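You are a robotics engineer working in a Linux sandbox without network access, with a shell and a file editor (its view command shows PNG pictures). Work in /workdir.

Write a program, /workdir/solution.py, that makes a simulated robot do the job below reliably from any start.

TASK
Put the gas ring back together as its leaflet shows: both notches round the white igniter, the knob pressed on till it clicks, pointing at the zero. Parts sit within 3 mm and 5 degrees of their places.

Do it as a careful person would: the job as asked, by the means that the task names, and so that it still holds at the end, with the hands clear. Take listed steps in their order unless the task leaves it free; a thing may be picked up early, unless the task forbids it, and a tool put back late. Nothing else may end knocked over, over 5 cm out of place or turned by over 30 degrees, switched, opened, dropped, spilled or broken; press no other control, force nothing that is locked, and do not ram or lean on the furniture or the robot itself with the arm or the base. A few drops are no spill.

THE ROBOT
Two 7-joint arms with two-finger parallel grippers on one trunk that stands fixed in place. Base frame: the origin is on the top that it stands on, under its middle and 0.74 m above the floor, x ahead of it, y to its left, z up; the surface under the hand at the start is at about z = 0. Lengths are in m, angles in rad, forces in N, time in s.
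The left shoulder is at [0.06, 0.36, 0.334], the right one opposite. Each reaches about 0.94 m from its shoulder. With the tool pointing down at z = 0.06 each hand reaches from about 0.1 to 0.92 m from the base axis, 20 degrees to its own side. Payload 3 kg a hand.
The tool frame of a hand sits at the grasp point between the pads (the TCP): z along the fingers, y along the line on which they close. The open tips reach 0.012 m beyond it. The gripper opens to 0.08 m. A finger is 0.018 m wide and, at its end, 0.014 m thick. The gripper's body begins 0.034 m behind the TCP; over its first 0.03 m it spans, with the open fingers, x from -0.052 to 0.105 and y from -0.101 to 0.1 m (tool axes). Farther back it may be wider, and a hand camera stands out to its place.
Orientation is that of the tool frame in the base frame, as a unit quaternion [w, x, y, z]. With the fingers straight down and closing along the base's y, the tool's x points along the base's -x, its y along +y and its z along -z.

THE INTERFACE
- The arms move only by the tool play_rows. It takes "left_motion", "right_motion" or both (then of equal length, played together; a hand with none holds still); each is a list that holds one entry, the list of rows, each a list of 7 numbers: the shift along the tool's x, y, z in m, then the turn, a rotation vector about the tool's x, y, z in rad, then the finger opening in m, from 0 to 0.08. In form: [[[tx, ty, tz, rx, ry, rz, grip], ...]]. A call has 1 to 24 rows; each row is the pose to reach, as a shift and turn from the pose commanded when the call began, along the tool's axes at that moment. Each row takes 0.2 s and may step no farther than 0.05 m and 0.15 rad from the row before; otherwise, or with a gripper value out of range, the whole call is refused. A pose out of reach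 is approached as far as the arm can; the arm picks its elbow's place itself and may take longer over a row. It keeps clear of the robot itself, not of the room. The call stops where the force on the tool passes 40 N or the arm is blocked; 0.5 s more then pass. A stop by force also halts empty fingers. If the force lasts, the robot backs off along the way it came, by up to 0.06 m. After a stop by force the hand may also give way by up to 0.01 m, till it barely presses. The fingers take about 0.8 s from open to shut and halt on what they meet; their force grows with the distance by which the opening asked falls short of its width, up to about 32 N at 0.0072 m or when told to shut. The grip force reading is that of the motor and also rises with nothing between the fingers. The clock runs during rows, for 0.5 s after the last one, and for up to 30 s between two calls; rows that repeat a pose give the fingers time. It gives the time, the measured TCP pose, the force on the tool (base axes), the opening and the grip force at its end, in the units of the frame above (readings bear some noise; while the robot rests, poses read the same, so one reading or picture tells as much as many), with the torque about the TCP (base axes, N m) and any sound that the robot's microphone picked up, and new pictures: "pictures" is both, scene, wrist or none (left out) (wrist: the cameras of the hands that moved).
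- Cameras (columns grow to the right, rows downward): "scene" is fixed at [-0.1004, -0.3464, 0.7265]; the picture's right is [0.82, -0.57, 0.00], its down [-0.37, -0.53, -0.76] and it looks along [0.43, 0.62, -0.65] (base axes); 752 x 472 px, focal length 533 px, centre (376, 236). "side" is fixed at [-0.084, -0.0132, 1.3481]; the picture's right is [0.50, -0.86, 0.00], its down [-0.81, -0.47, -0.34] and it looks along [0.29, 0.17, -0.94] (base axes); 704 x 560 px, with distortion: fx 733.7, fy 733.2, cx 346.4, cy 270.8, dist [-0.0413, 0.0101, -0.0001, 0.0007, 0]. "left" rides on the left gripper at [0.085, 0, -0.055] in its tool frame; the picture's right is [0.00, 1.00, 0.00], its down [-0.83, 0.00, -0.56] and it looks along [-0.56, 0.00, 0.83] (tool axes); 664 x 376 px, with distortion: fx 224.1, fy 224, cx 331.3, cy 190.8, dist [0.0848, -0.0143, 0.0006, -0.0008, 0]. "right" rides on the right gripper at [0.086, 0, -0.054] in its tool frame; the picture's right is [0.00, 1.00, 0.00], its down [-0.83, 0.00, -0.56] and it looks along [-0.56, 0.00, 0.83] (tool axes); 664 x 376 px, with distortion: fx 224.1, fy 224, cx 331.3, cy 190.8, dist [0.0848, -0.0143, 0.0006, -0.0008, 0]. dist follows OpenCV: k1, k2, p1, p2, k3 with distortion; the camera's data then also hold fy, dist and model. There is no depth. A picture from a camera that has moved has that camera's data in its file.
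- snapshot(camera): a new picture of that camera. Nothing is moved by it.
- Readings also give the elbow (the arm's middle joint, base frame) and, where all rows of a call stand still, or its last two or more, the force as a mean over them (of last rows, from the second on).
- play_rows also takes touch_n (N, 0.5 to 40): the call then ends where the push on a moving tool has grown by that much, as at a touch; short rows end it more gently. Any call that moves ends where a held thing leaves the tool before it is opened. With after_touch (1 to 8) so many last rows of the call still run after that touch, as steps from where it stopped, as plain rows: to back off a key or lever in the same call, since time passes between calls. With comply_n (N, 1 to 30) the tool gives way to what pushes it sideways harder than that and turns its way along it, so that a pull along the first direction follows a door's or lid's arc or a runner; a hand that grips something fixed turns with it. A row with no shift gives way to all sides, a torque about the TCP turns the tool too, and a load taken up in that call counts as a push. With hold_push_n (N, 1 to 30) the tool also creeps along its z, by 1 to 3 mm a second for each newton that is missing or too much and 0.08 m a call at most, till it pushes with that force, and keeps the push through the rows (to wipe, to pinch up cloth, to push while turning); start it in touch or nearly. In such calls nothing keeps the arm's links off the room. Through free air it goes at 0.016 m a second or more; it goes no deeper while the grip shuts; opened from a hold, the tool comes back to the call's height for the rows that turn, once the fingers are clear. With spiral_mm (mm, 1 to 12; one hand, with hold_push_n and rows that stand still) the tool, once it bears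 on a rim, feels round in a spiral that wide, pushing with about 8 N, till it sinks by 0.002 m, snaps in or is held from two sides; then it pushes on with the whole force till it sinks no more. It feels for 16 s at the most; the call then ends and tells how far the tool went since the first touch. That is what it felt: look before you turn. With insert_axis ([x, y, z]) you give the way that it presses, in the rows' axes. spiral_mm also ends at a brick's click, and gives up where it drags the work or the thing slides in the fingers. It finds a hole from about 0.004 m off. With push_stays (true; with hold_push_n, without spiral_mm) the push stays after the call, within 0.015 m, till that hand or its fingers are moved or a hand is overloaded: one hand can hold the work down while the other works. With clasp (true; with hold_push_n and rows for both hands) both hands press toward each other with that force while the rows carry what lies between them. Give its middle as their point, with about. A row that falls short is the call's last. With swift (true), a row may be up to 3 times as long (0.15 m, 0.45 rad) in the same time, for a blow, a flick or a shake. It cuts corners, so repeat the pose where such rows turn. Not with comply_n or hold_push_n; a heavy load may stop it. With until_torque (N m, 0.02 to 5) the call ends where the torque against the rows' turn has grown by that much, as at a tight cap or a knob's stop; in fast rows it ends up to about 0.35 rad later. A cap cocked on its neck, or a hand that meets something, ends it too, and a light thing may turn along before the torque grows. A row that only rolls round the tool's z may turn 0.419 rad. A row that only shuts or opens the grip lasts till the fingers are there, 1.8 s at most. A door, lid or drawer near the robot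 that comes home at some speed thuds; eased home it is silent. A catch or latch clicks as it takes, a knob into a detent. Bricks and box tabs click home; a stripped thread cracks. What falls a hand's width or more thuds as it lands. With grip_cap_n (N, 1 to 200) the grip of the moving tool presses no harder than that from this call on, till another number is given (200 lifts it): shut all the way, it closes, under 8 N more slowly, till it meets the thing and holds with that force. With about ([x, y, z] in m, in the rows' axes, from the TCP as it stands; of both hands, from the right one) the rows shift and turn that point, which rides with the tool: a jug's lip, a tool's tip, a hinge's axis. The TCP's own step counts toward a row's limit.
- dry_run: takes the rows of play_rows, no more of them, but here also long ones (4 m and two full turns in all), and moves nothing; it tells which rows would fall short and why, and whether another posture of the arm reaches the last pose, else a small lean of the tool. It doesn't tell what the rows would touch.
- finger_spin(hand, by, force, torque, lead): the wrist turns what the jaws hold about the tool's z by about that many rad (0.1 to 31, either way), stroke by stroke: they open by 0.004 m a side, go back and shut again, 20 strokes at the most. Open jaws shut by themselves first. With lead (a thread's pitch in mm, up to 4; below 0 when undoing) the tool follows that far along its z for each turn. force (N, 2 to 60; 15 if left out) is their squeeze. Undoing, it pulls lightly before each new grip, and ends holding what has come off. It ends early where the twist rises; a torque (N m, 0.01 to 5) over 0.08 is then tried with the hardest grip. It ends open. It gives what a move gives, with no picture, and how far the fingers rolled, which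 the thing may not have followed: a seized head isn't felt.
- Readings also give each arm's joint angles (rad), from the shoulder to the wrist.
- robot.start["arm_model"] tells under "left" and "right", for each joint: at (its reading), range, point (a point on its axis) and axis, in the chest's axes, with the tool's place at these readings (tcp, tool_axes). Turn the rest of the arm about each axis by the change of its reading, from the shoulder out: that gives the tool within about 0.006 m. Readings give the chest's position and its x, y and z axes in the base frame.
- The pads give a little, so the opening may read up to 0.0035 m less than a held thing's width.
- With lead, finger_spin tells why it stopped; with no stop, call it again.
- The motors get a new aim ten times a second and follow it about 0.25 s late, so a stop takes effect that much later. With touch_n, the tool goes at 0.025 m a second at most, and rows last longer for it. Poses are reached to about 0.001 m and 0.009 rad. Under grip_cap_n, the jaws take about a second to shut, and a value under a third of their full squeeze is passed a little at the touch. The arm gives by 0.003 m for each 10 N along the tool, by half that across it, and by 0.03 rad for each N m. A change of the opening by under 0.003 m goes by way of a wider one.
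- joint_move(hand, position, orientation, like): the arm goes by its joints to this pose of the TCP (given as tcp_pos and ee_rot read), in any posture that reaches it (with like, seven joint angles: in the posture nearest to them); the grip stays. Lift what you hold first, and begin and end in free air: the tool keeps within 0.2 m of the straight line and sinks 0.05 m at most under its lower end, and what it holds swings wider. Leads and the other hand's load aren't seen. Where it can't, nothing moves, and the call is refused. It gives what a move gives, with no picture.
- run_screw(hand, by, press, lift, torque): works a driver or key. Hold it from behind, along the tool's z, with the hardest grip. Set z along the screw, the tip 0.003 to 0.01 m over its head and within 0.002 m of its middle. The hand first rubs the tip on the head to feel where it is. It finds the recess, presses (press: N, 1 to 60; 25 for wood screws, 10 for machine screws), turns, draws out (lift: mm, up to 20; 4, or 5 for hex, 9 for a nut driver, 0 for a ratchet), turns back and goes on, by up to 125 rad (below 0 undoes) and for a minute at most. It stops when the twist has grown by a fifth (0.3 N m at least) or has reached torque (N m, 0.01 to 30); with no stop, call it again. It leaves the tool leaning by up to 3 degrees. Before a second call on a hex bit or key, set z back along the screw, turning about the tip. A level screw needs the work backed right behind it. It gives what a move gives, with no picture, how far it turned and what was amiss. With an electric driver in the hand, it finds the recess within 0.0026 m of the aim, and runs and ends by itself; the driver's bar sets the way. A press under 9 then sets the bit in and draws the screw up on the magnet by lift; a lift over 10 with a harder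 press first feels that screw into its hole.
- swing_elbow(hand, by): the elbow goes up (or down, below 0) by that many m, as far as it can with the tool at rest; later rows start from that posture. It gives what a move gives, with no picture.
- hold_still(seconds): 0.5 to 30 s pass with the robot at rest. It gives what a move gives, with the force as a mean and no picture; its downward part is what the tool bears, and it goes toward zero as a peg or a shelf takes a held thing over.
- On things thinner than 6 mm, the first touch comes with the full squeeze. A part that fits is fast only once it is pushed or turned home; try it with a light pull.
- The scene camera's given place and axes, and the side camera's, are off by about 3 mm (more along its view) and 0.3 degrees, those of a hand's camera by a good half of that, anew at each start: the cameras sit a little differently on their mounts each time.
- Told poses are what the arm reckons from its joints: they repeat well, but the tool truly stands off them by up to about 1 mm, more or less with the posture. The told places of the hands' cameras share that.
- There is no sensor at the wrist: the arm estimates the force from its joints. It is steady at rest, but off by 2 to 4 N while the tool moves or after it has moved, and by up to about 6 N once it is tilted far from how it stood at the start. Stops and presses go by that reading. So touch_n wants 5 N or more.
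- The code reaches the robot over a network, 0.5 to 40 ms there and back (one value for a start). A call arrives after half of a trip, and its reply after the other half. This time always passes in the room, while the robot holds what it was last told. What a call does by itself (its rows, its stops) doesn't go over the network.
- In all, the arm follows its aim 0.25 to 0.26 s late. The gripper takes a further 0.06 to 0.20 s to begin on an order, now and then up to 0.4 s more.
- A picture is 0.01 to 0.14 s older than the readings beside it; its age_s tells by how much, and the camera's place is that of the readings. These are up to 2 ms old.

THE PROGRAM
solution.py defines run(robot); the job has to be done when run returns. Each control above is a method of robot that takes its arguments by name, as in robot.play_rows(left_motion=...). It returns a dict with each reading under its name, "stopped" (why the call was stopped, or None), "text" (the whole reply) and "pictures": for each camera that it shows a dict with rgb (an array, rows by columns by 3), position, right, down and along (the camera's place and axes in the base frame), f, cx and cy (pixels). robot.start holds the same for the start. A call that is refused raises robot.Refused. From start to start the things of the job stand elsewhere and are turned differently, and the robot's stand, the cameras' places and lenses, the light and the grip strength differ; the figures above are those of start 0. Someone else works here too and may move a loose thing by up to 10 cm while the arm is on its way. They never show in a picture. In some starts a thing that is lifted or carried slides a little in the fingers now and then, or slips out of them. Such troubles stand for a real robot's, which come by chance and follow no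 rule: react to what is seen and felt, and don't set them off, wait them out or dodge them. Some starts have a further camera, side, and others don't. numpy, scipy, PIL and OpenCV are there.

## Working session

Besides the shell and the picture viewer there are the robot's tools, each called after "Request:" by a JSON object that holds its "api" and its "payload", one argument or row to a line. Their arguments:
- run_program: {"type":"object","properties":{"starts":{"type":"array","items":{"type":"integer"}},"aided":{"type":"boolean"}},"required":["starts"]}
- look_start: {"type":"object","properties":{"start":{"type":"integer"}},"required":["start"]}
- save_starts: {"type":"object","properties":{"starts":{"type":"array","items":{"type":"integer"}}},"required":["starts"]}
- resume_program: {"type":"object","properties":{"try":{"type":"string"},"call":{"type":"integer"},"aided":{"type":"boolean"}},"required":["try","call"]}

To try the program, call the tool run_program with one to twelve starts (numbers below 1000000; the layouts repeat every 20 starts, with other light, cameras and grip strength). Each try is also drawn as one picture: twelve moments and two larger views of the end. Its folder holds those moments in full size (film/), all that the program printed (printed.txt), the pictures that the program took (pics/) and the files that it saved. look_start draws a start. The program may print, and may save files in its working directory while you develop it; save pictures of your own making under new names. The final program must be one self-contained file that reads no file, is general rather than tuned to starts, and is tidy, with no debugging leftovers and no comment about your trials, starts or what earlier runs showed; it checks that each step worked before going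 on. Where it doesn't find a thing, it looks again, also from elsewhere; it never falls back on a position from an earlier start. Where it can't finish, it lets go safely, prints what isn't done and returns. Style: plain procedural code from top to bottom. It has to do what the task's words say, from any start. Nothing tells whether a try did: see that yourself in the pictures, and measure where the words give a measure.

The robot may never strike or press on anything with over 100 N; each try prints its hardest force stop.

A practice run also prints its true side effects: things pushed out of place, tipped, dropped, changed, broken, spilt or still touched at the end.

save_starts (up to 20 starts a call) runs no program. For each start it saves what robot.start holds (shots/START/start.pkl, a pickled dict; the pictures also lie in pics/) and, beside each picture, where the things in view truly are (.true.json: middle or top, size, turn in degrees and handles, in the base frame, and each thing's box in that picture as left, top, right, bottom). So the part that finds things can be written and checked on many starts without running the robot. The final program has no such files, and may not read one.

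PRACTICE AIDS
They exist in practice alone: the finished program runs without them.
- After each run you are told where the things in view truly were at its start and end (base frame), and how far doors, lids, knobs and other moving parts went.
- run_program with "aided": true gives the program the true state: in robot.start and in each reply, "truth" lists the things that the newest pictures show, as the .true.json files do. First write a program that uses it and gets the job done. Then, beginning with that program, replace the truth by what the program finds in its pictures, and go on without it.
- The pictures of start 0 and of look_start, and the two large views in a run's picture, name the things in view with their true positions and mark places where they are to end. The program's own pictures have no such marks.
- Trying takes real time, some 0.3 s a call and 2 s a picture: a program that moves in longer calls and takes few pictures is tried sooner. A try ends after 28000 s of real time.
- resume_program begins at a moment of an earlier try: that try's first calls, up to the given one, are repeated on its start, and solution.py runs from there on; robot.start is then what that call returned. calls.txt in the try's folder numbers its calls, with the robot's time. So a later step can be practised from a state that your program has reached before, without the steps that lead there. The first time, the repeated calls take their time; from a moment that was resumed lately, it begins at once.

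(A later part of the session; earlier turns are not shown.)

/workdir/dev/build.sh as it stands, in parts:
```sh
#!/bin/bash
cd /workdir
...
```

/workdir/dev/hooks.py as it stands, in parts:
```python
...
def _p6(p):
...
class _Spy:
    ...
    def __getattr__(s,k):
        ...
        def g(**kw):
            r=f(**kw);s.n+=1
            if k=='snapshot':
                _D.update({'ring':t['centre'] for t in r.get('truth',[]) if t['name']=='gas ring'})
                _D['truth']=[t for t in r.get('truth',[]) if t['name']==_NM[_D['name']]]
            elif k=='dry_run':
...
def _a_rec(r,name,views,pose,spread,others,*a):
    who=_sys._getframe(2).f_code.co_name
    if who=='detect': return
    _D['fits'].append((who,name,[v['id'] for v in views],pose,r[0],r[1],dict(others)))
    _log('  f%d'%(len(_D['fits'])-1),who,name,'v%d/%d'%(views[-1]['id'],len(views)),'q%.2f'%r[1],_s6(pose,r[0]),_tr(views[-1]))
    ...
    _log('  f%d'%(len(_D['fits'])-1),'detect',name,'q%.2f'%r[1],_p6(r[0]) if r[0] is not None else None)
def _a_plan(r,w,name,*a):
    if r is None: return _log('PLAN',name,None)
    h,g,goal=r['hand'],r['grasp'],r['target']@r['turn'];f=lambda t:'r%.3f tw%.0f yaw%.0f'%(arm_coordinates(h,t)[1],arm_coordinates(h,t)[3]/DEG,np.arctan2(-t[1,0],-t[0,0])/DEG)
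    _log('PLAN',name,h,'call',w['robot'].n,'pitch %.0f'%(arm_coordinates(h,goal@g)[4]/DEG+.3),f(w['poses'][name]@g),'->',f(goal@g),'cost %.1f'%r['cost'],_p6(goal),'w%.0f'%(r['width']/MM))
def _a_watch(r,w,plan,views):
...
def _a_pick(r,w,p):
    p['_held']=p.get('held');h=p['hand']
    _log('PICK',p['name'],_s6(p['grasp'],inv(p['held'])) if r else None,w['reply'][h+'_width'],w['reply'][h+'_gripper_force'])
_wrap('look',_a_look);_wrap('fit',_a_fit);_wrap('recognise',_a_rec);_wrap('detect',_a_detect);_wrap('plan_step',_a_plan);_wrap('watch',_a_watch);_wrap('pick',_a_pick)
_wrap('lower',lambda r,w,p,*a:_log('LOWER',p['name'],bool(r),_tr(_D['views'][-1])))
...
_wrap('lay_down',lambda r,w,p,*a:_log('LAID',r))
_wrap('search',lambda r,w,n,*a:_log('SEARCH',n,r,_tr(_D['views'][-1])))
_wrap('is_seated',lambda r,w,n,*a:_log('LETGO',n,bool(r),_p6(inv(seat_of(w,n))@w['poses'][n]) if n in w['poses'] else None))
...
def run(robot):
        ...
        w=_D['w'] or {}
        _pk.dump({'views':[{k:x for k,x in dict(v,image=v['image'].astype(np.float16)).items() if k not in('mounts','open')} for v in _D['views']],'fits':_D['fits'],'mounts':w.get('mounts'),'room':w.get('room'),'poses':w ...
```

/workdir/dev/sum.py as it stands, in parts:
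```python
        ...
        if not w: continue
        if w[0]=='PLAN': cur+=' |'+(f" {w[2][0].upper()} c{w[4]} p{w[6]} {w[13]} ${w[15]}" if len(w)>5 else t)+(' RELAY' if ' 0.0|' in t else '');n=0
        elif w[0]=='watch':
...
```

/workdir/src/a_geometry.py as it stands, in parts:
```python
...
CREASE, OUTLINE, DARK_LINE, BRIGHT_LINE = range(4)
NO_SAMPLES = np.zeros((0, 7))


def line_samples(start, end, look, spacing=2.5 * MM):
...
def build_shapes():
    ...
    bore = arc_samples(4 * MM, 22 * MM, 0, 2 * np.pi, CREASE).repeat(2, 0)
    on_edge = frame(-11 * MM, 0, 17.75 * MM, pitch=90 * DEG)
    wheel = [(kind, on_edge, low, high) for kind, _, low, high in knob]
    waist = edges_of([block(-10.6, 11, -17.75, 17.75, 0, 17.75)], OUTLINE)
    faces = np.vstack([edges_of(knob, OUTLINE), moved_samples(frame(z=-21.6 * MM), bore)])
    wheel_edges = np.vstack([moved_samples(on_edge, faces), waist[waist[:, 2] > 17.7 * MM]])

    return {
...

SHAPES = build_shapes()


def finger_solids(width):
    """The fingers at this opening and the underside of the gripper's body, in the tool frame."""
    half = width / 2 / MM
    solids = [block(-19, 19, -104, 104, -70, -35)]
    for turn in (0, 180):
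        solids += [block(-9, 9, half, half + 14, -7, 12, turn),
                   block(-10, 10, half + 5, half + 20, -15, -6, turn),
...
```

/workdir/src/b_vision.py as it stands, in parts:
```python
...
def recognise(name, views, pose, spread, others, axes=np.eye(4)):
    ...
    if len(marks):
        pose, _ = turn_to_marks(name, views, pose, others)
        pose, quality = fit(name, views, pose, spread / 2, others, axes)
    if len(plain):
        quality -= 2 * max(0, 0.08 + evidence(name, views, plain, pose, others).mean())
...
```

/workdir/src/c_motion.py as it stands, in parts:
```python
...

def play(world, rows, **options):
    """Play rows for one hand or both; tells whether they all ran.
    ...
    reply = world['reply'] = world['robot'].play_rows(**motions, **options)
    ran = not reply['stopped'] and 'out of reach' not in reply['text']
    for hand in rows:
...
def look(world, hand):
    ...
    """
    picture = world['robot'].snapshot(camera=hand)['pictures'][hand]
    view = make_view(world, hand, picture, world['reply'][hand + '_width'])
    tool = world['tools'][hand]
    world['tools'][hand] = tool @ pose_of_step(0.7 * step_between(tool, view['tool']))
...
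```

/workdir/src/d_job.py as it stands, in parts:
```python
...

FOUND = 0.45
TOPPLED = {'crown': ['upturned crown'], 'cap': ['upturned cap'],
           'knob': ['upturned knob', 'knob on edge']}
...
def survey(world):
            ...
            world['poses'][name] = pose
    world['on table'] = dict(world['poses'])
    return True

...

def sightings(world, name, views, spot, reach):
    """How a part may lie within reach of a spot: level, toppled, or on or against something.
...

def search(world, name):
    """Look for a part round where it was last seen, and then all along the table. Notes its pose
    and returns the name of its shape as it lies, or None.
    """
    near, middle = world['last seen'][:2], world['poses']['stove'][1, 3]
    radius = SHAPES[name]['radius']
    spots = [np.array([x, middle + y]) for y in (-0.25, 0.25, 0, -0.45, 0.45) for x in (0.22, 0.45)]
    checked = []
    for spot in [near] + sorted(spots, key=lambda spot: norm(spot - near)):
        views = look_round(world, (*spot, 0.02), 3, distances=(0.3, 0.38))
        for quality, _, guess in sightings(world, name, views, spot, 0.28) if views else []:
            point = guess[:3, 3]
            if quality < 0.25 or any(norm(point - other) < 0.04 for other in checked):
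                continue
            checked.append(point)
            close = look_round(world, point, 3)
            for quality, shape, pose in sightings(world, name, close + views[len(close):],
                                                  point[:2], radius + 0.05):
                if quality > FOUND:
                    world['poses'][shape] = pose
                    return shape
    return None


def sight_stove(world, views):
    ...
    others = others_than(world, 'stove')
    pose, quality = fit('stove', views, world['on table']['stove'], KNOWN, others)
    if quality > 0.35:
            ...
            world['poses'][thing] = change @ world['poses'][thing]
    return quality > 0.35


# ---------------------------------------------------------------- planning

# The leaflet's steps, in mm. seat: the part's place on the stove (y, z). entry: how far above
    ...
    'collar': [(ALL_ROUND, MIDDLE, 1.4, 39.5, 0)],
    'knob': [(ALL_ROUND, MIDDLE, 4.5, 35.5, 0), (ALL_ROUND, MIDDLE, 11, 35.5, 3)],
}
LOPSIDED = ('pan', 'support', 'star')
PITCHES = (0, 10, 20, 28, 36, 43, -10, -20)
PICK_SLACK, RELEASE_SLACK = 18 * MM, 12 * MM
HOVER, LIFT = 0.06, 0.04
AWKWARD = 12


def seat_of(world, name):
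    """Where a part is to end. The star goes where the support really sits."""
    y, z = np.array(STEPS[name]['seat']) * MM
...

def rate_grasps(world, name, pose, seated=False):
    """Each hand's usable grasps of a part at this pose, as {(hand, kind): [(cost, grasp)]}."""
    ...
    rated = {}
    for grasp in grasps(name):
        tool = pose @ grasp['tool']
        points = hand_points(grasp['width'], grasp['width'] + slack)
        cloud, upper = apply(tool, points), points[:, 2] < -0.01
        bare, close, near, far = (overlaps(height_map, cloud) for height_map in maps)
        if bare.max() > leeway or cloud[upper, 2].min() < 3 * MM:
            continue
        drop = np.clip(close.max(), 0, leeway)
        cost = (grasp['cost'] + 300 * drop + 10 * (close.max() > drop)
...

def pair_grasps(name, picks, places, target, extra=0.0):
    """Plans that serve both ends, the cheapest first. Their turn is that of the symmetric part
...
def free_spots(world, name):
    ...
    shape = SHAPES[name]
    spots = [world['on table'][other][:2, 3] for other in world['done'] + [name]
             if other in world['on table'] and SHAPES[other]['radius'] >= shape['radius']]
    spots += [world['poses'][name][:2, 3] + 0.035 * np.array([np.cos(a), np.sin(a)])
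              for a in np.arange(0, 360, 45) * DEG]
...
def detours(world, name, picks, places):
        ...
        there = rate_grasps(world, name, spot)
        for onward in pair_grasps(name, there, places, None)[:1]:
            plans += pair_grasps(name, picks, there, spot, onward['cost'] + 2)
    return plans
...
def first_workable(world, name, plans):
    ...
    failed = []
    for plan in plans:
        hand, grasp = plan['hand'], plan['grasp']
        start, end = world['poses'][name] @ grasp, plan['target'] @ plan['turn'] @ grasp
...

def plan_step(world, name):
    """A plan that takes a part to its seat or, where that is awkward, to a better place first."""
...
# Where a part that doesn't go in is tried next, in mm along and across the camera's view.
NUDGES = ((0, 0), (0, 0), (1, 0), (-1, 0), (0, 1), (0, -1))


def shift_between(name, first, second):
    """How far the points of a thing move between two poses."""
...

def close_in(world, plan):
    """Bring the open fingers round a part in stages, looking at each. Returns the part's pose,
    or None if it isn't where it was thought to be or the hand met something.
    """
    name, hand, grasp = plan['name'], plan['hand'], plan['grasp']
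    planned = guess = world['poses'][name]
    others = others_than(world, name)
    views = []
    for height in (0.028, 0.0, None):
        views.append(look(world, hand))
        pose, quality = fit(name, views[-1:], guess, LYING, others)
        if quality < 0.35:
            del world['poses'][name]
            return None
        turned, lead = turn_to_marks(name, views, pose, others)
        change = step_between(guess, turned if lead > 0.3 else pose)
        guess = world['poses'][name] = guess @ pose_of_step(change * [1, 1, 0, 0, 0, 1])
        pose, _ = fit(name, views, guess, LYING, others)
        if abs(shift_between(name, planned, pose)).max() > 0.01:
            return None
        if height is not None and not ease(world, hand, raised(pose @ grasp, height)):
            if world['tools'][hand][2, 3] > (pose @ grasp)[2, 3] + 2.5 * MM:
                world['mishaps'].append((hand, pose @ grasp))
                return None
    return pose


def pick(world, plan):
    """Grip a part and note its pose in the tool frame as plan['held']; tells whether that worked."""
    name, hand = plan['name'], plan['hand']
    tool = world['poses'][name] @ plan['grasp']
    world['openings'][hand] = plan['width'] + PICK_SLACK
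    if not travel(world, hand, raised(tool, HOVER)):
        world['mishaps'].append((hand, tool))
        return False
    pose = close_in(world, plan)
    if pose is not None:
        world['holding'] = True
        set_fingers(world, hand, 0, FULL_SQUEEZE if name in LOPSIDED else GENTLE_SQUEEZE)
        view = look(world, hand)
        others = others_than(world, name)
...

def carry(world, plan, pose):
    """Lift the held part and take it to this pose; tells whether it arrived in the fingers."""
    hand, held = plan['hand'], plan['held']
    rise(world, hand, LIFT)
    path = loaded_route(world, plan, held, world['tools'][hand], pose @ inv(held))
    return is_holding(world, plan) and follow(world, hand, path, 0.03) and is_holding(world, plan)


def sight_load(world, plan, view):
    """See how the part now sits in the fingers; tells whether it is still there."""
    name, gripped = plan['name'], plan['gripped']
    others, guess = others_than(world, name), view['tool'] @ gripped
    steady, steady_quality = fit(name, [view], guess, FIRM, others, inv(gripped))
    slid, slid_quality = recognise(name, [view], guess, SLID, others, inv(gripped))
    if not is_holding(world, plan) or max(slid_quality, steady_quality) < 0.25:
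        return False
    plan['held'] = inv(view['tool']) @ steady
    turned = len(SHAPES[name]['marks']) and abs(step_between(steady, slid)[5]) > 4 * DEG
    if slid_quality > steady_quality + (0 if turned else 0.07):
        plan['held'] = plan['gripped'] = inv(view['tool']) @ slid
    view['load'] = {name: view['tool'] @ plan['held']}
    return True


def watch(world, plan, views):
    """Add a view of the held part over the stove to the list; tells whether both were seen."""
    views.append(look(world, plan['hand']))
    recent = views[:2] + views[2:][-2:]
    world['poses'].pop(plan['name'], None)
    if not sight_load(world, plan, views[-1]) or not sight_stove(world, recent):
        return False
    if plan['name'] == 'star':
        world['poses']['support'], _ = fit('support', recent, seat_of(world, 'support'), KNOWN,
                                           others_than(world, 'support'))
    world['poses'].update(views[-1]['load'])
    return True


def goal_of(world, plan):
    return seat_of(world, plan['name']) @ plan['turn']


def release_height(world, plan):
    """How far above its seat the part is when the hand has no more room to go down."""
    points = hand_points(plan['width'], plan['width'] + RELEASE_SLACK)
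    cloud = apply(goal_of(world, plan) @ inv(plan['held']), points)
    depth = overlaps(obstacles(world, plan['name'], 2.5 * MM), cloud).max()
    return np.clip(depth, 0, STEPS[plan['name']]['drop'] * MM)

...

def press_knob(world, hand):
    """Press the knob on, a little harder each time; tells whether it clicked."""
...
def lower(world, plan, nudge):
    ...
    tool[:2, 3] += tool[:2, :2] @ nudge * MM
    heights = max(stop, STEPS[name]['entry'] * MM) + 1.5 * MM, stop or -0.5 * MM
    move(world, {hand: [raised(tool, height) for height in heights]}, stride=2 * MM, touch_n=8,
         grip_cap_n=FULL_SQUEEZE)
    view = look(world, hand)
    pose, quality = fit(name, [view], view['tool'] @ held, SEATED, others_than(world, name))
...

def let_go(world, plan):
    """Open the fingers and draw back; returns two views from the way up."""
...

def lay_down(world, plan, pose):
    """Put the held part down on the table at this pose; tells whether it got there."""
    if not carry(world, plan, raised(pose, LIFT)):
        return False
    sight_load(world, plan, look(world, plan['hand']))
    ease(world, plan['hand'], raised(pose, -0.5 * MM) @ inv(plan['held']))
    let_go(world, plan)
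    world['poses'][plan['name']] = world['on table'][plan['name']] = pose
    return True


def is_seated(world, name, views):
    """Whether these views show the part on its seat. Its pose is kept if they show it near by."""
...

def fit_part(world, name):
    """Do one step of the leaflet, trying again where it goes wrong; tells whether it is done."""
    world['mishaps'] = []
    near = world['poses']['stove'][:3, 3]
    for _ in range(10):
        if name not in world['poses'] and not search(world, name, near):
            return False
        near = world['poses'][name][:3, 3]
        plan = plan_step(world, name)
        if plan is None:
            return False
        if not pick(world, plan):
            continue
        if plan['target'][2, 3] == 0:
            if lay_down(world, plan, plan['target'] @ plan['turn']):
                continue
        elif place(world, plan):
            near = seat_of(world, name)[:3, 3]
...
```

```bash
cd /workdir && cat > /tmp/e4.py <<'EOF'
exec(open('/workdir/dev/sub.py').read())
# shapes
sub(A,"""    on_edge = frame(-11 * MM, 0, 17.75 * MM, pitch=90 * DEG)
    wheel = [(kind, on_edge, low, high) for kind, _, low, high in knob]
    waist = edges_of([block(-10.6, 11, -17.75, 17.75, 0, 17.75)], OUTLINE)
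    faces = np.vstack([edges_of(knob, OUTLINE), moved_samples(frame(z=-21.6 * MM), bore)])
    wheel_edges = np.vstack([moved_samples(on_edge, faces), waist[waist[:, 2] > 17.7 * MM]])
""","""    wheel = [(kind, ON_EDGE, low, high) for kind, _, low, high in knob]
    waist = edges_of([block(-10.6, 11, -17.75, 17.75, 0, 17.75)], OUTLINE)
    wheel_edges = np.vstack([moved_samples(ON_EDGE, edges_of(knob, OUTLINE)),
                             waist[waist[:, 2] > 17.7 * MM]])
""")
sub(A,"NO_SAMPLES = np.zeros((0, 7))\n","NO_SAMPLES = np.zeros((0, 7))\nON_EDGE = frame(-11 * MM, 0, 17.75 * MM, pitch=90 * DEG)\n")
sub(B,"""        pose, _ = turn_to_marks(name, views, pose, others)
        pose, quality = fit(name, views, pose, spread / 2, others, axes)
""","""        pose, lead = turn_to_marks(name, views, pose, others)
        pose, quality = fit(name, views, pose, spread / 2, others, axes)
        if name == 'knob' and lead < 3:
            quality *= 0.5
""")
# motion
sub(C,"""    ran = not reply['stopped']""","""    world['heard'] += reply['text']
    ran = not reply['stopped']""")
sub(C,"""    picture = world['robot'].snapshot(camera=hand)['pictures'][hand]
    view = make_view(world, hand, picture, world['reply'][hand + '_width'])
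""","""    reply = world['robot'].snapshot(camera=hand)
    world['heard'] += reply['text']
    view = make_view(world, hand, reply['pictures'][hand], world['reply'][hand + '_width'])
""")
# finding
sub(D,"    world['on table'] = dict(world['poses'])\n","    world['first poses'], world['first views'] = dict(world['poses']), views + close\n")
func(D,'sightings','''
def novelty(world, name, shape, pose):
    """A factor that is small where the survey showed the same before the part was moved."""
    first = world['first poses'].get(name, pose)
    if norm(first[:2, 3] - pose[:2, 3]) < 0.025:
        return 1.0
    _, quality = recognise(shape, world['first views'], pose, KNOWN, {})
    return min(1.0, 1.25 - quality)


def judge_guess(world, name, shape, views, guess):
    """Fit one of a part's shapes, level on the table or leaning above it, as the guess has it.

    Returns the pose and how much speaks for it.
    """
    others = world['poses']
    spread = LOOSE if guess[2, 3] else STANDING
    pose, quality = recognise(shape, views, guess, spread, others)
    if quality < 0.15:
        return pose, 0.0
    pose, quality = recognise(shape, views, pose, spread, others)
    if quality < 0.25 or is_sunk(shape, pose, others):
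        return pose, 0.0
    if shape == 'knob on edge':
        _, quality = recognise('knob', views, pose @ ON_EDGE, FIRM, others)
    seen = sum(visible(view, pose, SHAPES[shape]['outline'][:, :3], others).mean() for view in views)
    quality *= min(1.0, seen / 1.7) * novelty(world, name, shape, pose)
    return pose, quality - 0.04 * (spread is LOOSE) - 0.04 * (shape != name)


def sightings(world, name, views, spot, reach):
    """How a part may lie within reach of a spot: level, toppled, or on or against something.

    Returns (quality, shape, pose), the best first.
    """
    height_map = obstacles(world, None, 5 * MM)
    found = []
    for shape, floor in itertools.product([name] + TOPPLED.get(name, []), FLOORS if views else ()):
        points = SHAPES[shape]['edges'][:, :3]
        guesses = likely_poses(shape, views, spot - reach, spot + reach, floor)[:3 if floor else 6]
        if shape == 'knob on edge':
            guesses += [guess @ frame(yaw=np.pi) for guess in guesses]
        for guess in guesses:
            if not floor or overlaps(height_map, apply(guess, points)).max() > -12 * MM:
                pose, quality = judge_guess(world, name, shape, views, guess)
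                if not floor or overlaps(height_map, apply(pose, points)).max() > -5 * MM:
                    found.append((quality, shape, pose))
    return sorted(found, key=lambda sighting: -sighting[0])
''')
func(D,'search','''
def search(world, name):
    """Look for a part round where it was last seen, and then all along the table. Notes its pose
    and returns the name of its shape as it lies, or None.
    """
    near, middle = world['last seen'][:2], world['poses']['stove'][1, 3]
    spots = [np.array([x, middle + y]) for y in (-0.25, 0.25, 0, -0.45, 0.45) for x in (0.22, 0.45)]
    checked = []
    for spot in [near] + sorted(spots, key=lambda spot: norm(spot - near)):
        views = look_round(world, (*spot, 0.02), 3, distances=(0.3, 0.38))
        for quality, shape, pose in sightings(world, name, views, spot, 0.28):
            point = pose[:3, 3]
            if 0.25 < quality < CERTAIN and all(norm(point - other) > 0.03 for other in checked):
                checked.append(point)
                close = look_round(world, point, 3) + views
                found = sightings(world, name, close[:3], point[:2], SHAPES[name]['radius'] + 0.05)
                quality, shape, pose = found[0] if found else (0.0, shape, pose)
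            elif quality < CERTAIN:
                continue
            if quality > FOUND:
                world['poses'][shape] = pose
                return shape
    return None
''')
sub(D,"FOUND = 0.45\n","FOUND, CERTAIN = 0.45, 0.75\n")
sub(D,"world['on table']['stove'], KNOWN","world['first poses']['stove'], KNOWN")
sub(D,"""    return quality > 0.35

""","""    return quality > 0.35


def find_stove_again(world):
    """Look at the stove from farther away, and follow it if it has been moved."""
    middle = world['poses']['stove'][:3, 3]
    views = look_round(world, middle, 3, distances=(0.36, 0.42))
    if views:
        pose, quality = detect('stove', views, middle[:2] - 0.35, middle[:2] + 0.35, {})
        moved = quality > FOUND and abs(shift_between('stove', world['poses']['stove'], pose)).max()
        if moved > 2.5 * MM:
            world['first poses']['stove'] = pose
            sight_stove(world, views)

""")
func(D,'shift_between','')
sub(A,"""SHAPES = build_shapes()

""","""SHAPES = build_shapes()


def shift_between(name, first, second):
    \"\"\"How far the points of a thing move between two poses.\"\"\"
    points = SHAPES[name]['edges'][:, :3]
    return apply(second, points) - apply(first, points)

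""")
# planning
sub(D,"""(ALL_ROUND, MIDDLE, 11, 35.5, 3)],
}
""","""(ALL_ROUND, MIDDLE, 11, 35.5, 3)],
    'upturned crown': [(ALL_ROUND, MIDDLE, 2, 57, 0)],
    'upturned cap': [(ALL_ROUND, MIDDLE, 0.8, 57.5, 0)],
    'upturned knob': [(ALL_ROUND, MIDDLE, 5, 35.5, 0)],
    'knob on edge': [((0, 180), MIDDLE, 9, 35.5, 0)],
    'hook': [(range(0, 360, 5), ((2, 47), (2, -47)), 6, 62, 0)],
}
# A toppled part is let go at this pitch in degrees and height in mm, and falls toward upright.
TIPPING = {'upturned crown': (98, 13), 'upturned cap': (98, 13), 'upturned knob': (69, 1),
           'knob on edge': (-56, 0)}
""")
sub(D,"PITCHES = (0, 10, 20, 28, 36, 43, -10, -20)","PITCHES = (0, 7, 14, 21, 28, 36, 43, -7, -14, -20, -26)")
func(D,'grasps','''
def grasps(grip):
    """The ways to hold a part, with the tool's pose in the part's frame. Grasps of one kind
    can't be told apart, since the part is symmetric.
    """
    found = []
    for turns, spots, tip, width, cost in GRIPS[grip]:
        for turn, spot, pitch in itertools.product(turns, spots, PITCHES):
            lean = np.sin(pitch * DEG)
            height = tip + (9 - 8 * abs(lean)) * abs(lean)
            tips = frame(yaw=turn * DEG) @ frame(*np.array([*spot, height]) * MM, 0, pitch * DEG)
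            found.append({'tool': tips @ DOWN @ frame(8 * MM * lean, 0, -12 * MM),
                          'kind': (pitch, spot, tip, turn if grip in MARKED else None),
                          'width': width * MM, 'cost': cost / 2 + max(pitch / 20, -pitch / 10)})
    return found
''')
sub(D,"LOPSIDED = (","MARKED = ('pan', 'crown', 'knob')\nLOPSIDED = (")
sub(D,"def rate_grasps(world, name, pose, seated=False):","def rate_grasps(world, name, pose, seated=False, grip=None):")
sub(D,"""    for grasp in grasps(name):
        tool = pose @ grasp['tool']
        points = hand_points(grasp['width'], grasp['width'] + slack)
        cloud, upper = apply(tool, points), points[:, 2] < -0.01
        bare, close, near, far = (overlaps(height_map, cloud) for height_map in maps)
        if bare.max() > leeway or cloud[upper, 2].min() < 3 * MM:
            continue
""","""    for grasp in grasps(grip or name):
        tool = pose @ grasp['tool']
        points = hand_points(grasp['width'], grasp['width'] + slack)
        cloud, upper = apply(tool, points), points[:, 2] < -0.01
        if cloud[upper, 2].min() < 3 * MM or overlaps(maps[0], cloud).max() > leeway:
            continue
        close, near, far = (overlaps(height_map, cloud) for height_map in maps[1:])
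""")
func(D,'pair_grasps','''
def pair_grasps(name, picks, places, aim, target, extra=0.0):
    """Plans that serve both ends, the cheapest first. Their turn is that of the symmetric part
    on its target.
    """
    plans = [{'name': name, 'hand': hand, 'grasp': grasp['tool'], 'width': grasp['width'],
              'aim': aim, 'target': target, 'turn': final['tool'] @ inv(grasp['tool']),
              'cost': first + second + extra}
             for (hand, kind), choices in picks.items() for first, grasp in choices
             for second, final in places.get((hand, kind), [])]
    return sorted(plans, key=lambda plan: plan['cost'])
''')
sub(D,"""    spots = [world['on table'][other][:2, 3] for other in world['done'] + [name]
             if other in world['on table'] and SHAPES[other]['radius'] >= shape['radius']]
""","""    spots = [pose[:2, 3] for other, pose in world['first poses'].items()
             if other in world['done'] + [name] and SHAPES[other]['radius'] >= shape['radius']]
""")
sub(D,"""pair_grasps(name, there, places, None)[:1]:
            plans += pair_grasps(name, picks, there, spot, onward['cost'] + 2)""","""pair_grasps(name, there, places, 'seat', None)[:1]:
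            plans += pair_grasps(name, picks, there, 'table', spot, onward['cost'] + 2)""")
sub(D,"""    \"\"\"The first of the plans that the arm can follow from here to the end.\"\"\"""","""    \"\"\"The cheapest of the plans that the arm can follow from here to the end.\"\"\"""")
sub(D,"""    for plan in plans:
        hand, grasp""","""    for plan in sorted(plans, key=lambda plan: plan['cost']):
        hand, grasp""")
func(D,'plan_step','''
def plan_drag(world, name):
    """A plan to hook a fingertip into a ring that lies too tight to be gripped."""
    pose = world['poses'][name]
    plans = [{'name': name, 'hand': hand, 'grasp': grasp['tool'], 'width': grasp['width'],
              'aim': 'drag', 'target': pose, 'turn': np.eye(4), 'cost': cost - kind[0] / 10}
             for (hand, kind), choices in rate_grasps(world, name, pose, grip='hook').items()
             for cost, grasp in choices if kind[0] > 10]
    return first_workable(world, name, plans)


def plan_step(world, name):
    """A plan that takes a part to its seat or, where that is awkward, to a better place first."""
    seat = seat_of(world, name)
    picks = rate_grasps(world, name, world['poses'][name])
    places = rate_grasps(world, name, seat, seated=True)
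    plans = pair_grasps(name, picks, places, 'seat', seat)
    return (first_workable(world, name, [plan for plan in plans if plan['cost'] < AWKWARD])
            or first_workable(world, name, plans + detours(world, name, picks, places))
            or (plan_drag(world, name) if name in ('crown', 'collar') else None))


def plan_turn_over(world, shape):
    """A plan that tips a toppled part toward upright or, failing that, takes it into the open."""
    picks = rate_grasps(world, shape, world['poses'][shape])
    pitch, height = TIPPING[shape]
    tipped = frame(pitch=pitch * DEG)
    tipped[2, 3] = height * MM - apply(tipped, SHAPES[shape]['edges'][:, :3])[:, 2].min()
    spots = [spot for spot in free_spots(world, shape) if spot[0, 0] == 1]
    for lie, spot in itertools.product((tipped, np.eye(4)), spots[:3]):
        targets = [spot @ frame(yaw=yaw * DEG) @ lie for yaw in range(0, 360, 30)]
        plans = [plan for target in targets for plan in
                 pair_grasps(shape, picks, rate_grasps(world, shape, target), 'table', target)]
        plan = first_workable(world, shape, plans)
        if plan:
            return plan
    return None
''')
# picking
func(D,'close_in','''
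def close_in(world, plan):
    """Bring the open fingers round a part in stages, looking at each. Returns the part's pose,
    or None if it isn't where it was thought to be or the hand met something.
    """
    name, hand, grasp = plan['name'], plan['hand'], plan['grasp']
    planned = guess = world['poses'][name]
    others = others_than(world, name)
    world['openings'][hand] = min(OPEN, plan['width'] + PICK_SLACK)
    if not travel(world, hand, raised(planned @ grasp, HOVER)):
        world['mishaps'].append((hand, planned @ grasp))
        return None
    views = []
    for height in (0.028, 0.0, None):
        views.append(look(world, hand))
        pose, quality = fit(name, views[-1:], guess, LYING, others)
        turned, lead = turn_to_marks(name, views, pose, others)
        change = step_between(guess, turned if lead > 0.3 else pose)
        guess = guess @ pose_of_step(change * [1, 1, 0, 0, 0, 1])
        pose, _ = fit(name, views, guess, LYING, others)
        if quality < 0.35 or abs(shift_between(name, planned, pose)).max() > 0.012:
            break
        if height is None:
            return pose
        ease(world, hand, raised(pose @ grasp, height))
        if world['tools'][hand][2, 3] > (pose @ grasp)[2, 3] + height + 2.5 * MM:
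            world['mishaps'].append((hand, pose @ grasp))
            break
    move(world, {hand: [views[0]['tool']]}, stride=0.012)
    return None


def drag(world, plan):
    """Draw a ring toward the middle of the hand by closing the finger that is hooked into it."""
    hand = plan['hand']
    if close_in(world, plan) is not None:
        ease(world, hand, raised(world['tools'][hand], -3 * MM), stride=0.7 * MM)
        for opening in (0.06, 0.04, 0.02, 0.012):
            set_fingers(world, hand, opening)
        rise(world, hand, HOVER)


def let_go(world, hand):
    """Open the fingers and draw back; returns two views from the way up."""
    set_fingers(world, hand, world['reply'][hand + '_width'] + RELEASE_SLACK)
    world['holding'], world['last seen'] = False, world['tools'][hand][:3, 3]
    views = []
    for height in (0.035, 0.05):
        rise(world, hand, height)
        world['openings'][hand] = OPEN
        views.append(look(world, hand))
    return views


def set_down(world, hand, depth=0.3):
    """Lower what the hand holds by touch onto whatever is under it, and let go."""
    tool = world['tools'][hand]
    ease(world, hand, raised(tool, -min(depth, tool[2, 3] - 0.014)), stride=2.5 * MM)
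    let_go(world, hand)
''')
s=open(D).read();i=s.rindex('def let_go(');j=s.index('def lay_down(');open(D,'w').write(s[:i]+s[j:])
func(D,'sight_load','')
func(D,'pick','''
def sight_load(world, plan, view):
    """See how the part now sits in the fingers; tells whether it is still well held."""
    name, gripped = plan['name'], plan['gripped']
    others, guess = others_than(world, name), view['tool'] @ gripped
    steady, steady_quality = fit(name, [view], guess, FIRM, others, inv(gripped))
    slid, slid_quality = recognise(name, [view], guess, SLID, others, inv(gripped))
    turned = name in MARKED and abs(step_between(steady, slid)[5]) > 4 * DEG
    has_slid = slid_quality > steady_quality + (0 if turned else 0.07)
    held = inv(view['tool']) @ (slid if has_slid else steady)
    slide = step_between(plan['grasp'], inv(held))
    if (not is_holding(world, plan) or max(slid_quality, steady_quality) < 0.25
            or norm(slide[:3]) > 12 * MM or norm(slide[3:]) > 25 * DEG):
        return False
    plan['held'], plan['gripped'] = held, held if has_slid else gripped
    view['load'] = {name: view['tool'] @ held}
    return True


def pick(world, plan):
    """Grip and lift a part, and note its pose in the tool frame as plan['held']; tells whether
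    that worked. Round parts are held gently, so that they can't be squeezed out.
    """
    name, hand = plan['name'], plan['hand']
    pose = close_in(world, plan)
    if pose is None:
        return False
    set_fingers(world, hand, 0, FULL_SQUEEZE if name in LOPSIDED else GENTLE_SQUEEZE)
    world['holding'], world['heard'] = True, ''
    view = look(world, hand)
    pose, quality = fit(name, [view], pose, GRIPPED, others_than(world, name),
                        inv(pose) @ view['tool'])
    plan['held'] = plan['gripped'] = inv(view['tool']) @ pose
    if not is_holding(world, plan) or quality < 0.3:
        world['mishaps'].append((hand, view['tool']))
        let_go(world, hand)
    elif not (rise(world, hand, LIFT) and sight_load(world, plan, look(world, hand))):
        if world['holding']:
            set_down(world, hand, world['tools'][hand][2, 3] - view['tool'][2, 3])
    return world['holding']
''')
func(D,'carry','''
def carry(world, plan, pose):
    """Take the lifted part to this pose; tells whether it arrived in the fingers."""
    hand, held = plan['hand'], plan['held']
    path = loaded_route(world, plan, held, world['tools'][hand], pose @ inv(held))
    return follow(world, hand, path, 0.03) and is_holding(world, plan)
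''')
func(D,'press_knob','''
def has_clicked(world):
    return world['heard'].rfind('snap') > world['heard'].rfind('pop')


def press_knob(world, hand):
    """Press the knob on, a little harder each time; tells whether it clicked."""
    for _ in range(3):
        if not has_clicked(world):
            ease(world, hand, raised(world['tools'][hand], -3 * MM), stride=0.6 * MM)
    return has_clicked(world)
''')
sub(D,"""    heights = max(stop, STEPS[name]['entry'] * MM) + 1.5 * MM, stop or -0.5 * MM
    move(world, {hand: [raised(tool, height) for height in heights]}, stride=2 * MM, touch_n=8,
         grip_cap_n=FULL_SQUEEZE)
""","""    heights = [max(stop, STEPS[name]['entry'] * MM) + 1.5 * MM]
    heights += [(stop or -0.5 * MM) + rest * MM for rest in (1.5, 1, 0.5, 0)]
    if name == 'knob':
        set_fingers(world, hand, 0)
    move(world, {hand: [raised(tool, height) for height in heights]}, stride=2 * MM, touch_n=8)
""")
func(D,'lay_down','''
def lay_down(world, plan, pose):
    """Put the lifted part down at this pose; tells whether it got there."""
    hand = plan['hand']
    if not carry(world, plan, raised(pose, LIFT)):
        return False
    sight_load(world, plan, look(world, hand))
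    if ease(world, hand, raised(pose, 3 * MM) @ inv(plan['held'])):
        ease(world, hand, raised(pose, -0.5 * MM) @ inv(plan['held']), stride=0.7 * MM)
    let_go(world, hand)
    return True
''')
func(D,'is_seated','''
def is_home(world, name):
    miss = step_between(seat_of(world, name), world['poses'][name])
    miss[5] = wrapped(miss[5], SHAPES[name]['symmetry'] or DEG)
    return norm(miss[:3]) < 2.6 * MM and norm(miss[3:]) < 4 * DEG


def is_seated(world, name, views):
    """Whether these views show the part on its seat."""
    world['poses'][name] = seat_of(world, name)
    sight_stove(world, views)
    locate = recognise if name == 'knob' else fit
    world['poses'][name], quality = locate(name, views, seat_of(world, name), SEATED,
                                           others_than(world, name))
    return quality > FOUND and is_home(world, name) and (name != 'knob' or has_clicked(world))


def carry_out(world, plan):
    """Do what the plan says; tells whether the part is on its seat after it."""
    name, hand = plan['name'], plan['hand']
    origin, target = world['poses'][name], plan['target'] @ plan['turn']
    if plan['aim'] == 'drag':
        drag(world, plan)
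    elif not pick(world, plan):
        return False
    elif plan['aim'] == 'table':
        lay_down(world, plan, target)
    elif place(world, plan):
        return (is_seated(world, name, let_go(world, hand))
                or is_seated(world, name, look_round(world, target[:3, 3], 3)))
    if is_holding(world, plan):
        world['mishaps'].append((hand, target @ plan['grasp']))
        if not (rise(world, hand, LIFT) and lay_down(world, plan, origin)) and world['holding']:
            set_down(world, hand)
        world['poses'][name] = origin
        find_stove_again(world)
    return False
''')
func(D,'fit_part','''
def fit_part(world, name):
    """Do one step of the leaflet, trying again where it goes wrong; tells whether it is done."""
    world['mishaps'], world['last seen'] = [], world['poses']['stove'][:3, 3]
    for _ in range(ATTEMPTS):
        shape = name if name in world['poses'] else search(world, name)
        if shape is None:
            return False
        if shape == name != 'knob' and is_home(world, name):
            return True
        world['last seen'] = world['poses'][shape][:3, 3]
        plan = plan_step(world, name) if shape == name else plan_turn_over(world, shape)
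        if plan and carry_out(world, plan):
            return True
        world['poses'].pop(shape, None)
    return False
''')
sub(D,"NUDGES = ((0, 0), (0, 0), (1, 0), (-1, 0), (0, 1), (0, -1))\n","NUDGES = ((0, 0), (0, 0), (1, 0), (-1, 0), (0, 1), (0, -1))\nATTEMPTS = 12\n")
func(D,'run','''
def assemble(world):
    if survey(world):
        for name in STEPS:
            if not fit_part(world, name):
                break
            world['done'].append(name)


def run(robot):
    world = {'robot': robot, 'reply': robot.start, 'heard': '', 'holding': False,
             'poses': {}, 'done': [], 'openings': dict.fromkeys(HANDS, OPEN),
             'tools': {hand: measured_tool(robot.start, hand) for hand in HANDS},
             'mounts': dict.fromkeys(HANDS, CAMERA_MOUNT)}
    try:
        assemble(world)
    except robot.Refused as refusal:
        print('The robot refused a move:', refusal)
    for hand in sorted(HANDS, key=lambda hand: world['tools'][hand][2, 3]):
        if world['holding'] and not world['openings'][hand]:
            set_down(world, hand)
        if 'room' in world:
            park(world, hand)
    missing = [name for name in STEPS if name not in world['done']]
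    print('Not fitted: ' + ', '.join(missing) if missing else 'The gas ring is back together.')
''')
# hooks
sub(H,"    if who=='detect': return\n","    if who in('detect','judge_guess','novelty'): return\n")
sub(H,"_wrap('plan_step',_a_plan);","_wrap('plan_step',_a_plan);_wrap('plan_turn_over',_a_plan);_wrap('sightings',_a_sight);")
sub(H,"def _a_plan(","""def _a_sight(r,w,name,views,spot,reach):
    if not r: return _log('  sightings none')
    q,sh,p=r[0];_D['fits'].append(('sightings',sh,[v['id'] for v in views],p,p,q,dict(w['poses'])))
    _log('  f%d'%(len(_D['fits'])-1),'sightings',sh.replace(' ','_'),'v%d'%views[0]['id'],'q%.2f'%q,_p6(p),max((_tr(v) for v in views),key=len),' '.join('%s:%.2f'%(s[:4],q) for q,s,x in r[1:] if q>.3 and (s!=sh or norm(x[:3,3]-p[:3,3])>.02))[:40])
def _a_plan(""")
sub(H,"'w%.0f'%(r['width']/MM))","'w%.0f'%(r['width']/MM),r['aim'])")
sub(H,"_log('PLAN',name,h,","_log('PLAN',name.replace(' ','_'),h,")
sub(H,"_log('PICK',p['name'],","_log('PICK',p['name'].replace(' ','_'),")
sub(H,"_log('SEARCH',n,r,_tr(_D['views'][-1]))","_log('SEARCH',r,_p6(w['poses'][r]) if r else '',_tr(_D['views'][-1]))")
sub(H,"""            if k=='snapshot':
""","""            if k=='snapshot':
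                if 'heard' in r['text'] or s.n<4: _log('CALL',s.n,'snapshot',r['text'][:200])
""")
sub(H,"'poses':w.get('poses')}","'poses':w.get('poses'),'first poses':w.get('first poses'),'nfirst':len(w.get('first views',[]))}")
sub('/workdir/dev/sum.py',"(' RELAY' if ' 0.0|' in t else '')","(' RELAY'+w[-1] if w[-1] in('table','drag') else '')")
EOF
python /tmp/e4.py && dev/build.sh && python -m pyflakes src/*.py 2>/dev/null | grep -v undefined | head; grep -n "on table" src/*; grep -n -i "snap\|pop" runs/017_start15/printed.txt | head -3
```

```text
src/d_job.py:51:    world['on table'] = dict(world['poses'])
src/d_job.py:115:    pose, quality = fit('stove', views, world['on table']['stove'], KNOWN, others)
src/d_job.py:230:    spots = [world['on table'][other][:2, 3] for other in world['done'] + [name]
src/d_job.py:231:             if other in world['on table'] and SHAPES[other]['radius'] >= shape['radius']]
src/d_job.py:493:    world['poses'][plan['name']] = world['on table'][plan['name']] = pose
src/d_job.py:535:        if not is_holding(world, plan) or not lay_down(world, plan, world['on table'][name]):  File "/tmp/e4.py", line 109
    ""","""    return quality > 0.35
        ^^^^^^^^^^^^^^^^^^^^^^^^^^^^
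SyntaxError: invalid syntax. Perhaps you forgot a comma?
```

```bash
cd /workdir && python - <<'EOF'
s=open('/tmp/e4.py').read()
s=s.replace('''    """Look at the stove from farther away, and follow it if it has been moved."""''','''    \\"\\"\\"Look at the stove from farther away, and follow it if it has been moved.\\"\\"\\"''')
open('/tmp/e4.py','w').write(s)
EOF
cp -r src /tmp/src_a; cp dev/hooks.py /tmp/hooks_a.py; python /tmp/e4.py && dev/build.sh; grep -n "on table" src/*; python -m pyflakes solution.py | head
```

```text
1711 solution.py
python3.13: No module named pyflakes
```

Request:
{"api": "run_program", "payload": {
  "starts": [12],
  "aided": true
}}

```text
start 12: the program ran to its end; ended at 475 s after 327 calls; force stops 0; side effects: none; picture: runs/018_start12/film.png
truly, at the start (base frame, m): drip pan middle [0.291, -0.227, 0.007], turned 173.0 degrees; burner crown middle [0.461, 0.268, 0.011], turned 13.0 degrees; burner cap middle [0.45, 0.147, 0.007], turned -135.0 degrees; pan support middle [0.223, 0.196, 0.025], turned 180.0 degrees; coffee pot star middle [0.445, -0.222, 0.006], turned 129.0 degrees; knob collar middle [0.628, -0.344, 0.004], turned 133.0 degrees; gas knob middle [0.474, -0.375, 0.011], turned 15.0 degrees; gas ring leaflet middle [0.635, -0.084, 0.133], turned -89.0 degrees; gas ring middle [0.346, -0.04, 0.042], turned -90.0 degrees; tall peg middle [0.414, -0.487, 0.062], turned 90.0 degrees; tall peg middle [0.37, -0.443, 0.062], turned 90.0 degrees; short peg middle [0.414, -0.443, 0.041], turned 90.0 degrees; short peg middle [0.37, -0.487, 0.041], turned 90.0 degrees; short peg middle [0.326, -0.443, 0.041], turned 90.0 degrees; tall peg middle [0.282, -0.443, 0.062], turned 90.0 degrees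; short peg middle [0.326, -0.487, 0.041], turned 90.0 degrees
truly, at the end (base frame, m): drip pan middle [0.362, -0.04, 0.065], turned -90.0 degrees; burner crown middle [0.361, -0.04, 0.075], turned -90.0 degrees; burner cap middle [0.361, -0.04, 0.086], turned -105.0 degrees; pan support middle [0.362, -0.04, 0.083], turned -90.0 degrees; coffee pot star middle [0.362, -0.04, 0.106], turned 180.0 degrees; knob collar middle [0.242, -0.04, 0.062], turned 88.0 degrees; gas knob middle [0.242, -0.04, 0.078], turned -90.0 degrees; tall peg middle [0.414, -0.487, 0.062], turned 90.0 degrees; tall peg middle [0.37, -0.443, 0.062], turned 90.0 degrees; short peg middle [0.414, -0.443, 0.041], turned 90.0 degrees; short peg middle [0.37, -0.487, 0.041], turned 90.0 degrees; short peg middle [0.326, -0.443, 0.041], turned 90.0 degrees; tall peg middle [0.282, -0.443, 0.062], turned 90.0 degrees; short peg middle [0.326, -0.487, 0.041], turned 90.0 degrees; tall peg middle [0.282, -0.487, 0.062], turned 90.0 degrees; roof knob middle [0.426, 0.41, 0.009], turned 90.0 degrees
The gas ring is back together.
```

```bash
cd /workdir && python dev/sum.py 18; head -2 runs/018_start12/log.txt | cut -c1-250; sed -n '/DONE star/,/PICK collar/p' runs/018_start12/log.txt | cut -c1-200; grep -E "snap|pop" runs/018_start12/log.txt | tail -3 | cut -c1-150
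```

```text
===== 018_start12
support  | R c151 p0 yaw90 $0.7 NOPICK SEARCH support (167.7 221.8 0.0|-0.2 0.0 0.0) T([0.167, 0.221] y180.0 t0 z0.0) | R c171 p7 yaw90 $1.6 SLIDE [0.30 0.02 0.16|-0.86 -4.03 -0.14] n5 e(0.6 -0.8 -0.4 y-90 t0) go(-0.2 0.4 -0.5|-0.3 0.1 -0.0) q0.79 
collar  | R c233 p14 yaw-60 $3.5 RELAYdrag SEARCH collar (599.7 -359.7 0.0|-0.0 0.0 0.0) T([0.6, -0.361] y133.0 t0 z0.0) | R c259 p0 yaw15 $14.8 n5 e(0.1 0.0 0.2 y87 t0) go(-0.3 -0.7 0.2|0.0 0.2 0.3) q0.74 
 476 END cpu 56
    0 CALL 3 snapshot taken
    4   f0 detect stove q0.66 (360.2 -40.2 0.0|-89.8 0.0 0.0)
  333 DONE star True
  333 PLAN collar right call 233 pitch 14 r0.555 tw-100 yaw-60 -> r0.555 tw-100 yaw-60 cost 3.5 (626.9 -343.7 0.0|0.0 0.0 0.0) w62 drag
  342   f155 close_in collar v90/1 q0.71 [0.35 0.49 0.08|0.00 -0.00 -0.00] (627.3 -343.2 0.1|-0.0 -0.0 0.0) T([0.628, -0.344] y133.0 t0 z0.0)
  342   f156 close_in collar v90/1 q0.71 [0.01 0.00 0.07|0.00 -0.00 -0.00] (627.3 -343.2 0.1|-0.0 -0.0 0.0) T([0.628, -0.344] y133.0 t0 z0.0)
  345   f157 close_in collar v91/1 q0.74 [0.26 0.20 0.18|0.00 0.00 -0.01] (627.5 -343.0 0.2|-0.0 0.0 0.0) T([0.628, -0.344] y133.0 t0 z0.0)
  345   f158 close_in collar v91/2 q0.72 [-0.16 -0.02 0.20|0.01 -0.00 -0.00] (627.4 -343.0 0.2|-0.0 -0.0 0.0) T([0.628, -0.344] y133.0 t0 z0.0)
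  347   f159 close_in collar v92/1 q0.75 [1.05 -0.06 -0.10|0.00 0.01 0.01] (628.6 -343.1 -0.1|-0.0 0.0 0.0) T([0.629, -0.344] y133.0 t0 z0.0)
  347   f160 close_in collar v92/3 q0.64 [-1.16 0.13 0.22|0.00 -0.01 -0.01] (627.4 -343.0 0.2|-0.0 -0.0 0.0) T([0.629, -0.344] y133.0 t0 z0.0)
  373   f161 sightings collar v93 q0.81 (599.7 -359.7 0.0|-0.0 0.0 0.0) T([0.6, -0.361] y133.0 t0 z0.0) coll:0.34 coll:0.33
  373 SEARCH collar (599.7 -359.7 0.0|-0.0 0.0 0.0) T([0.6, -0.361] y133.0 t0 z0.0)
  373 PLAN collar right call 259 pitch 0 r0.540 tw15 yaw60 -> r0.369 tw-90 yaw15 cost 14.8 (243.0 -38.9 58.1|-45.0 0.0 0.1) w40 seat
  382   f162 close_in collar v96/1 q0.75 [0.39 -0.29 0.25|-0.00 0.00 0.05] (600.1 -360.0 0.3|0.1 0.0 -0.0) T([0.6, -0.361] y133.0 t0 z0.0)
  382   f163 close_in collar v96/1 q0.76 [-0.00 0.00 0.25|-0.00 0.00 -0.00] (600.1 -360.0 0.2|0.0 0.0 -0.0) T([0.6, -0.361] y133.0 t0 z0.0)
  384   f164 close_in collar v97/1 q0.74 [-0.13 0.17 0.07|-0.01 0.01 -0.00] (600.0 -359.8 0.1|0.1 0.0 -0.0) T([0.6, -0.361] y133.0 t0 z0.0)
  384   f165 close_in collar v97/2 q0.76 [0.06 -0.08 0.16|-0.02 0.01 -0.02] (600.0 -359.9 0.2|0.0 0.0 -0.0) T([0.6, -0.361] y133.0 t0 z0.0)
  386   f166 close_in collar v98/1 q0.73 [-0.15 -0.00 -0.17|-0.02 0.01 -0.00] (599.8 -359.8 -0.2|0.0 0.0 -0.0) T([0.6, -0.361] y133.0 t0 z0.0)
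  386   f167 close_in collar v98/3 q0.74 [0.21 0.11 -0.20|-0.00 -0.01 0.24] (600.0 -359.7 -0.2|0.3 -0.0 -0.0) T([0.6, -0.361] y133.0 t0 z0.0)
  390   f168 pick collar v99/1 q0.77 [0.19 -0.09 -0.01|-0.04 0.02 -0.04] (600.2 -359.8 -0.2|0.2 0.0 -0.0) T([0.6, -0.361] y133.0 t0 z0.0)
  391   f169 sight_load collar v100/1 q0.78 [-0.01 0.01 0.02|0.03 -0.00 0.00]  
  391   f170 sight_load collar v100/1 q0.81 [-0.20 -0.25 0.28|-0.05 0.09 0.09] T([0.6, -0.361] y133.0 t0 z0.04)
  391 PICK collar [0.97 -0.22 -0.47|-0.30 0.00 0.32] 0.0414 7.9
    0 CALL 3 snapshot taken
  454 CALL 319 play_rows right [-0.6, -0.5, -0.5] 0.0349 heard: snap | stopped in row 7 (right hand): the force on the tool changed by as much as was 
```

```bash
cd /workdir && ls runs | tail -2 && cat > /tmp/e5.py <<'EOF'
exec(open('/workdir/dev/sub.py').read())
sub(C,"""    world['heard'] += reply['text']
    ran =""","""    world['heard'] += sounds_in(reply)
    ran =""")
sub(C,"""    world['heard'] += reply['text']
    view =""","""    world['heard'] += sounds_in(reply)
    view =""")
sub(C,"def play(","""def sounds_in(reply):
    return ''.join(line for line in reply['text'].splitlines() if line.startswith('heard'))


def play(""")
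sub(H," or s.n<4","")
EOF
python /tmp/e5.py && dev/build.sh
```

```text
017_start15
018_start12
1715 solution.py
```

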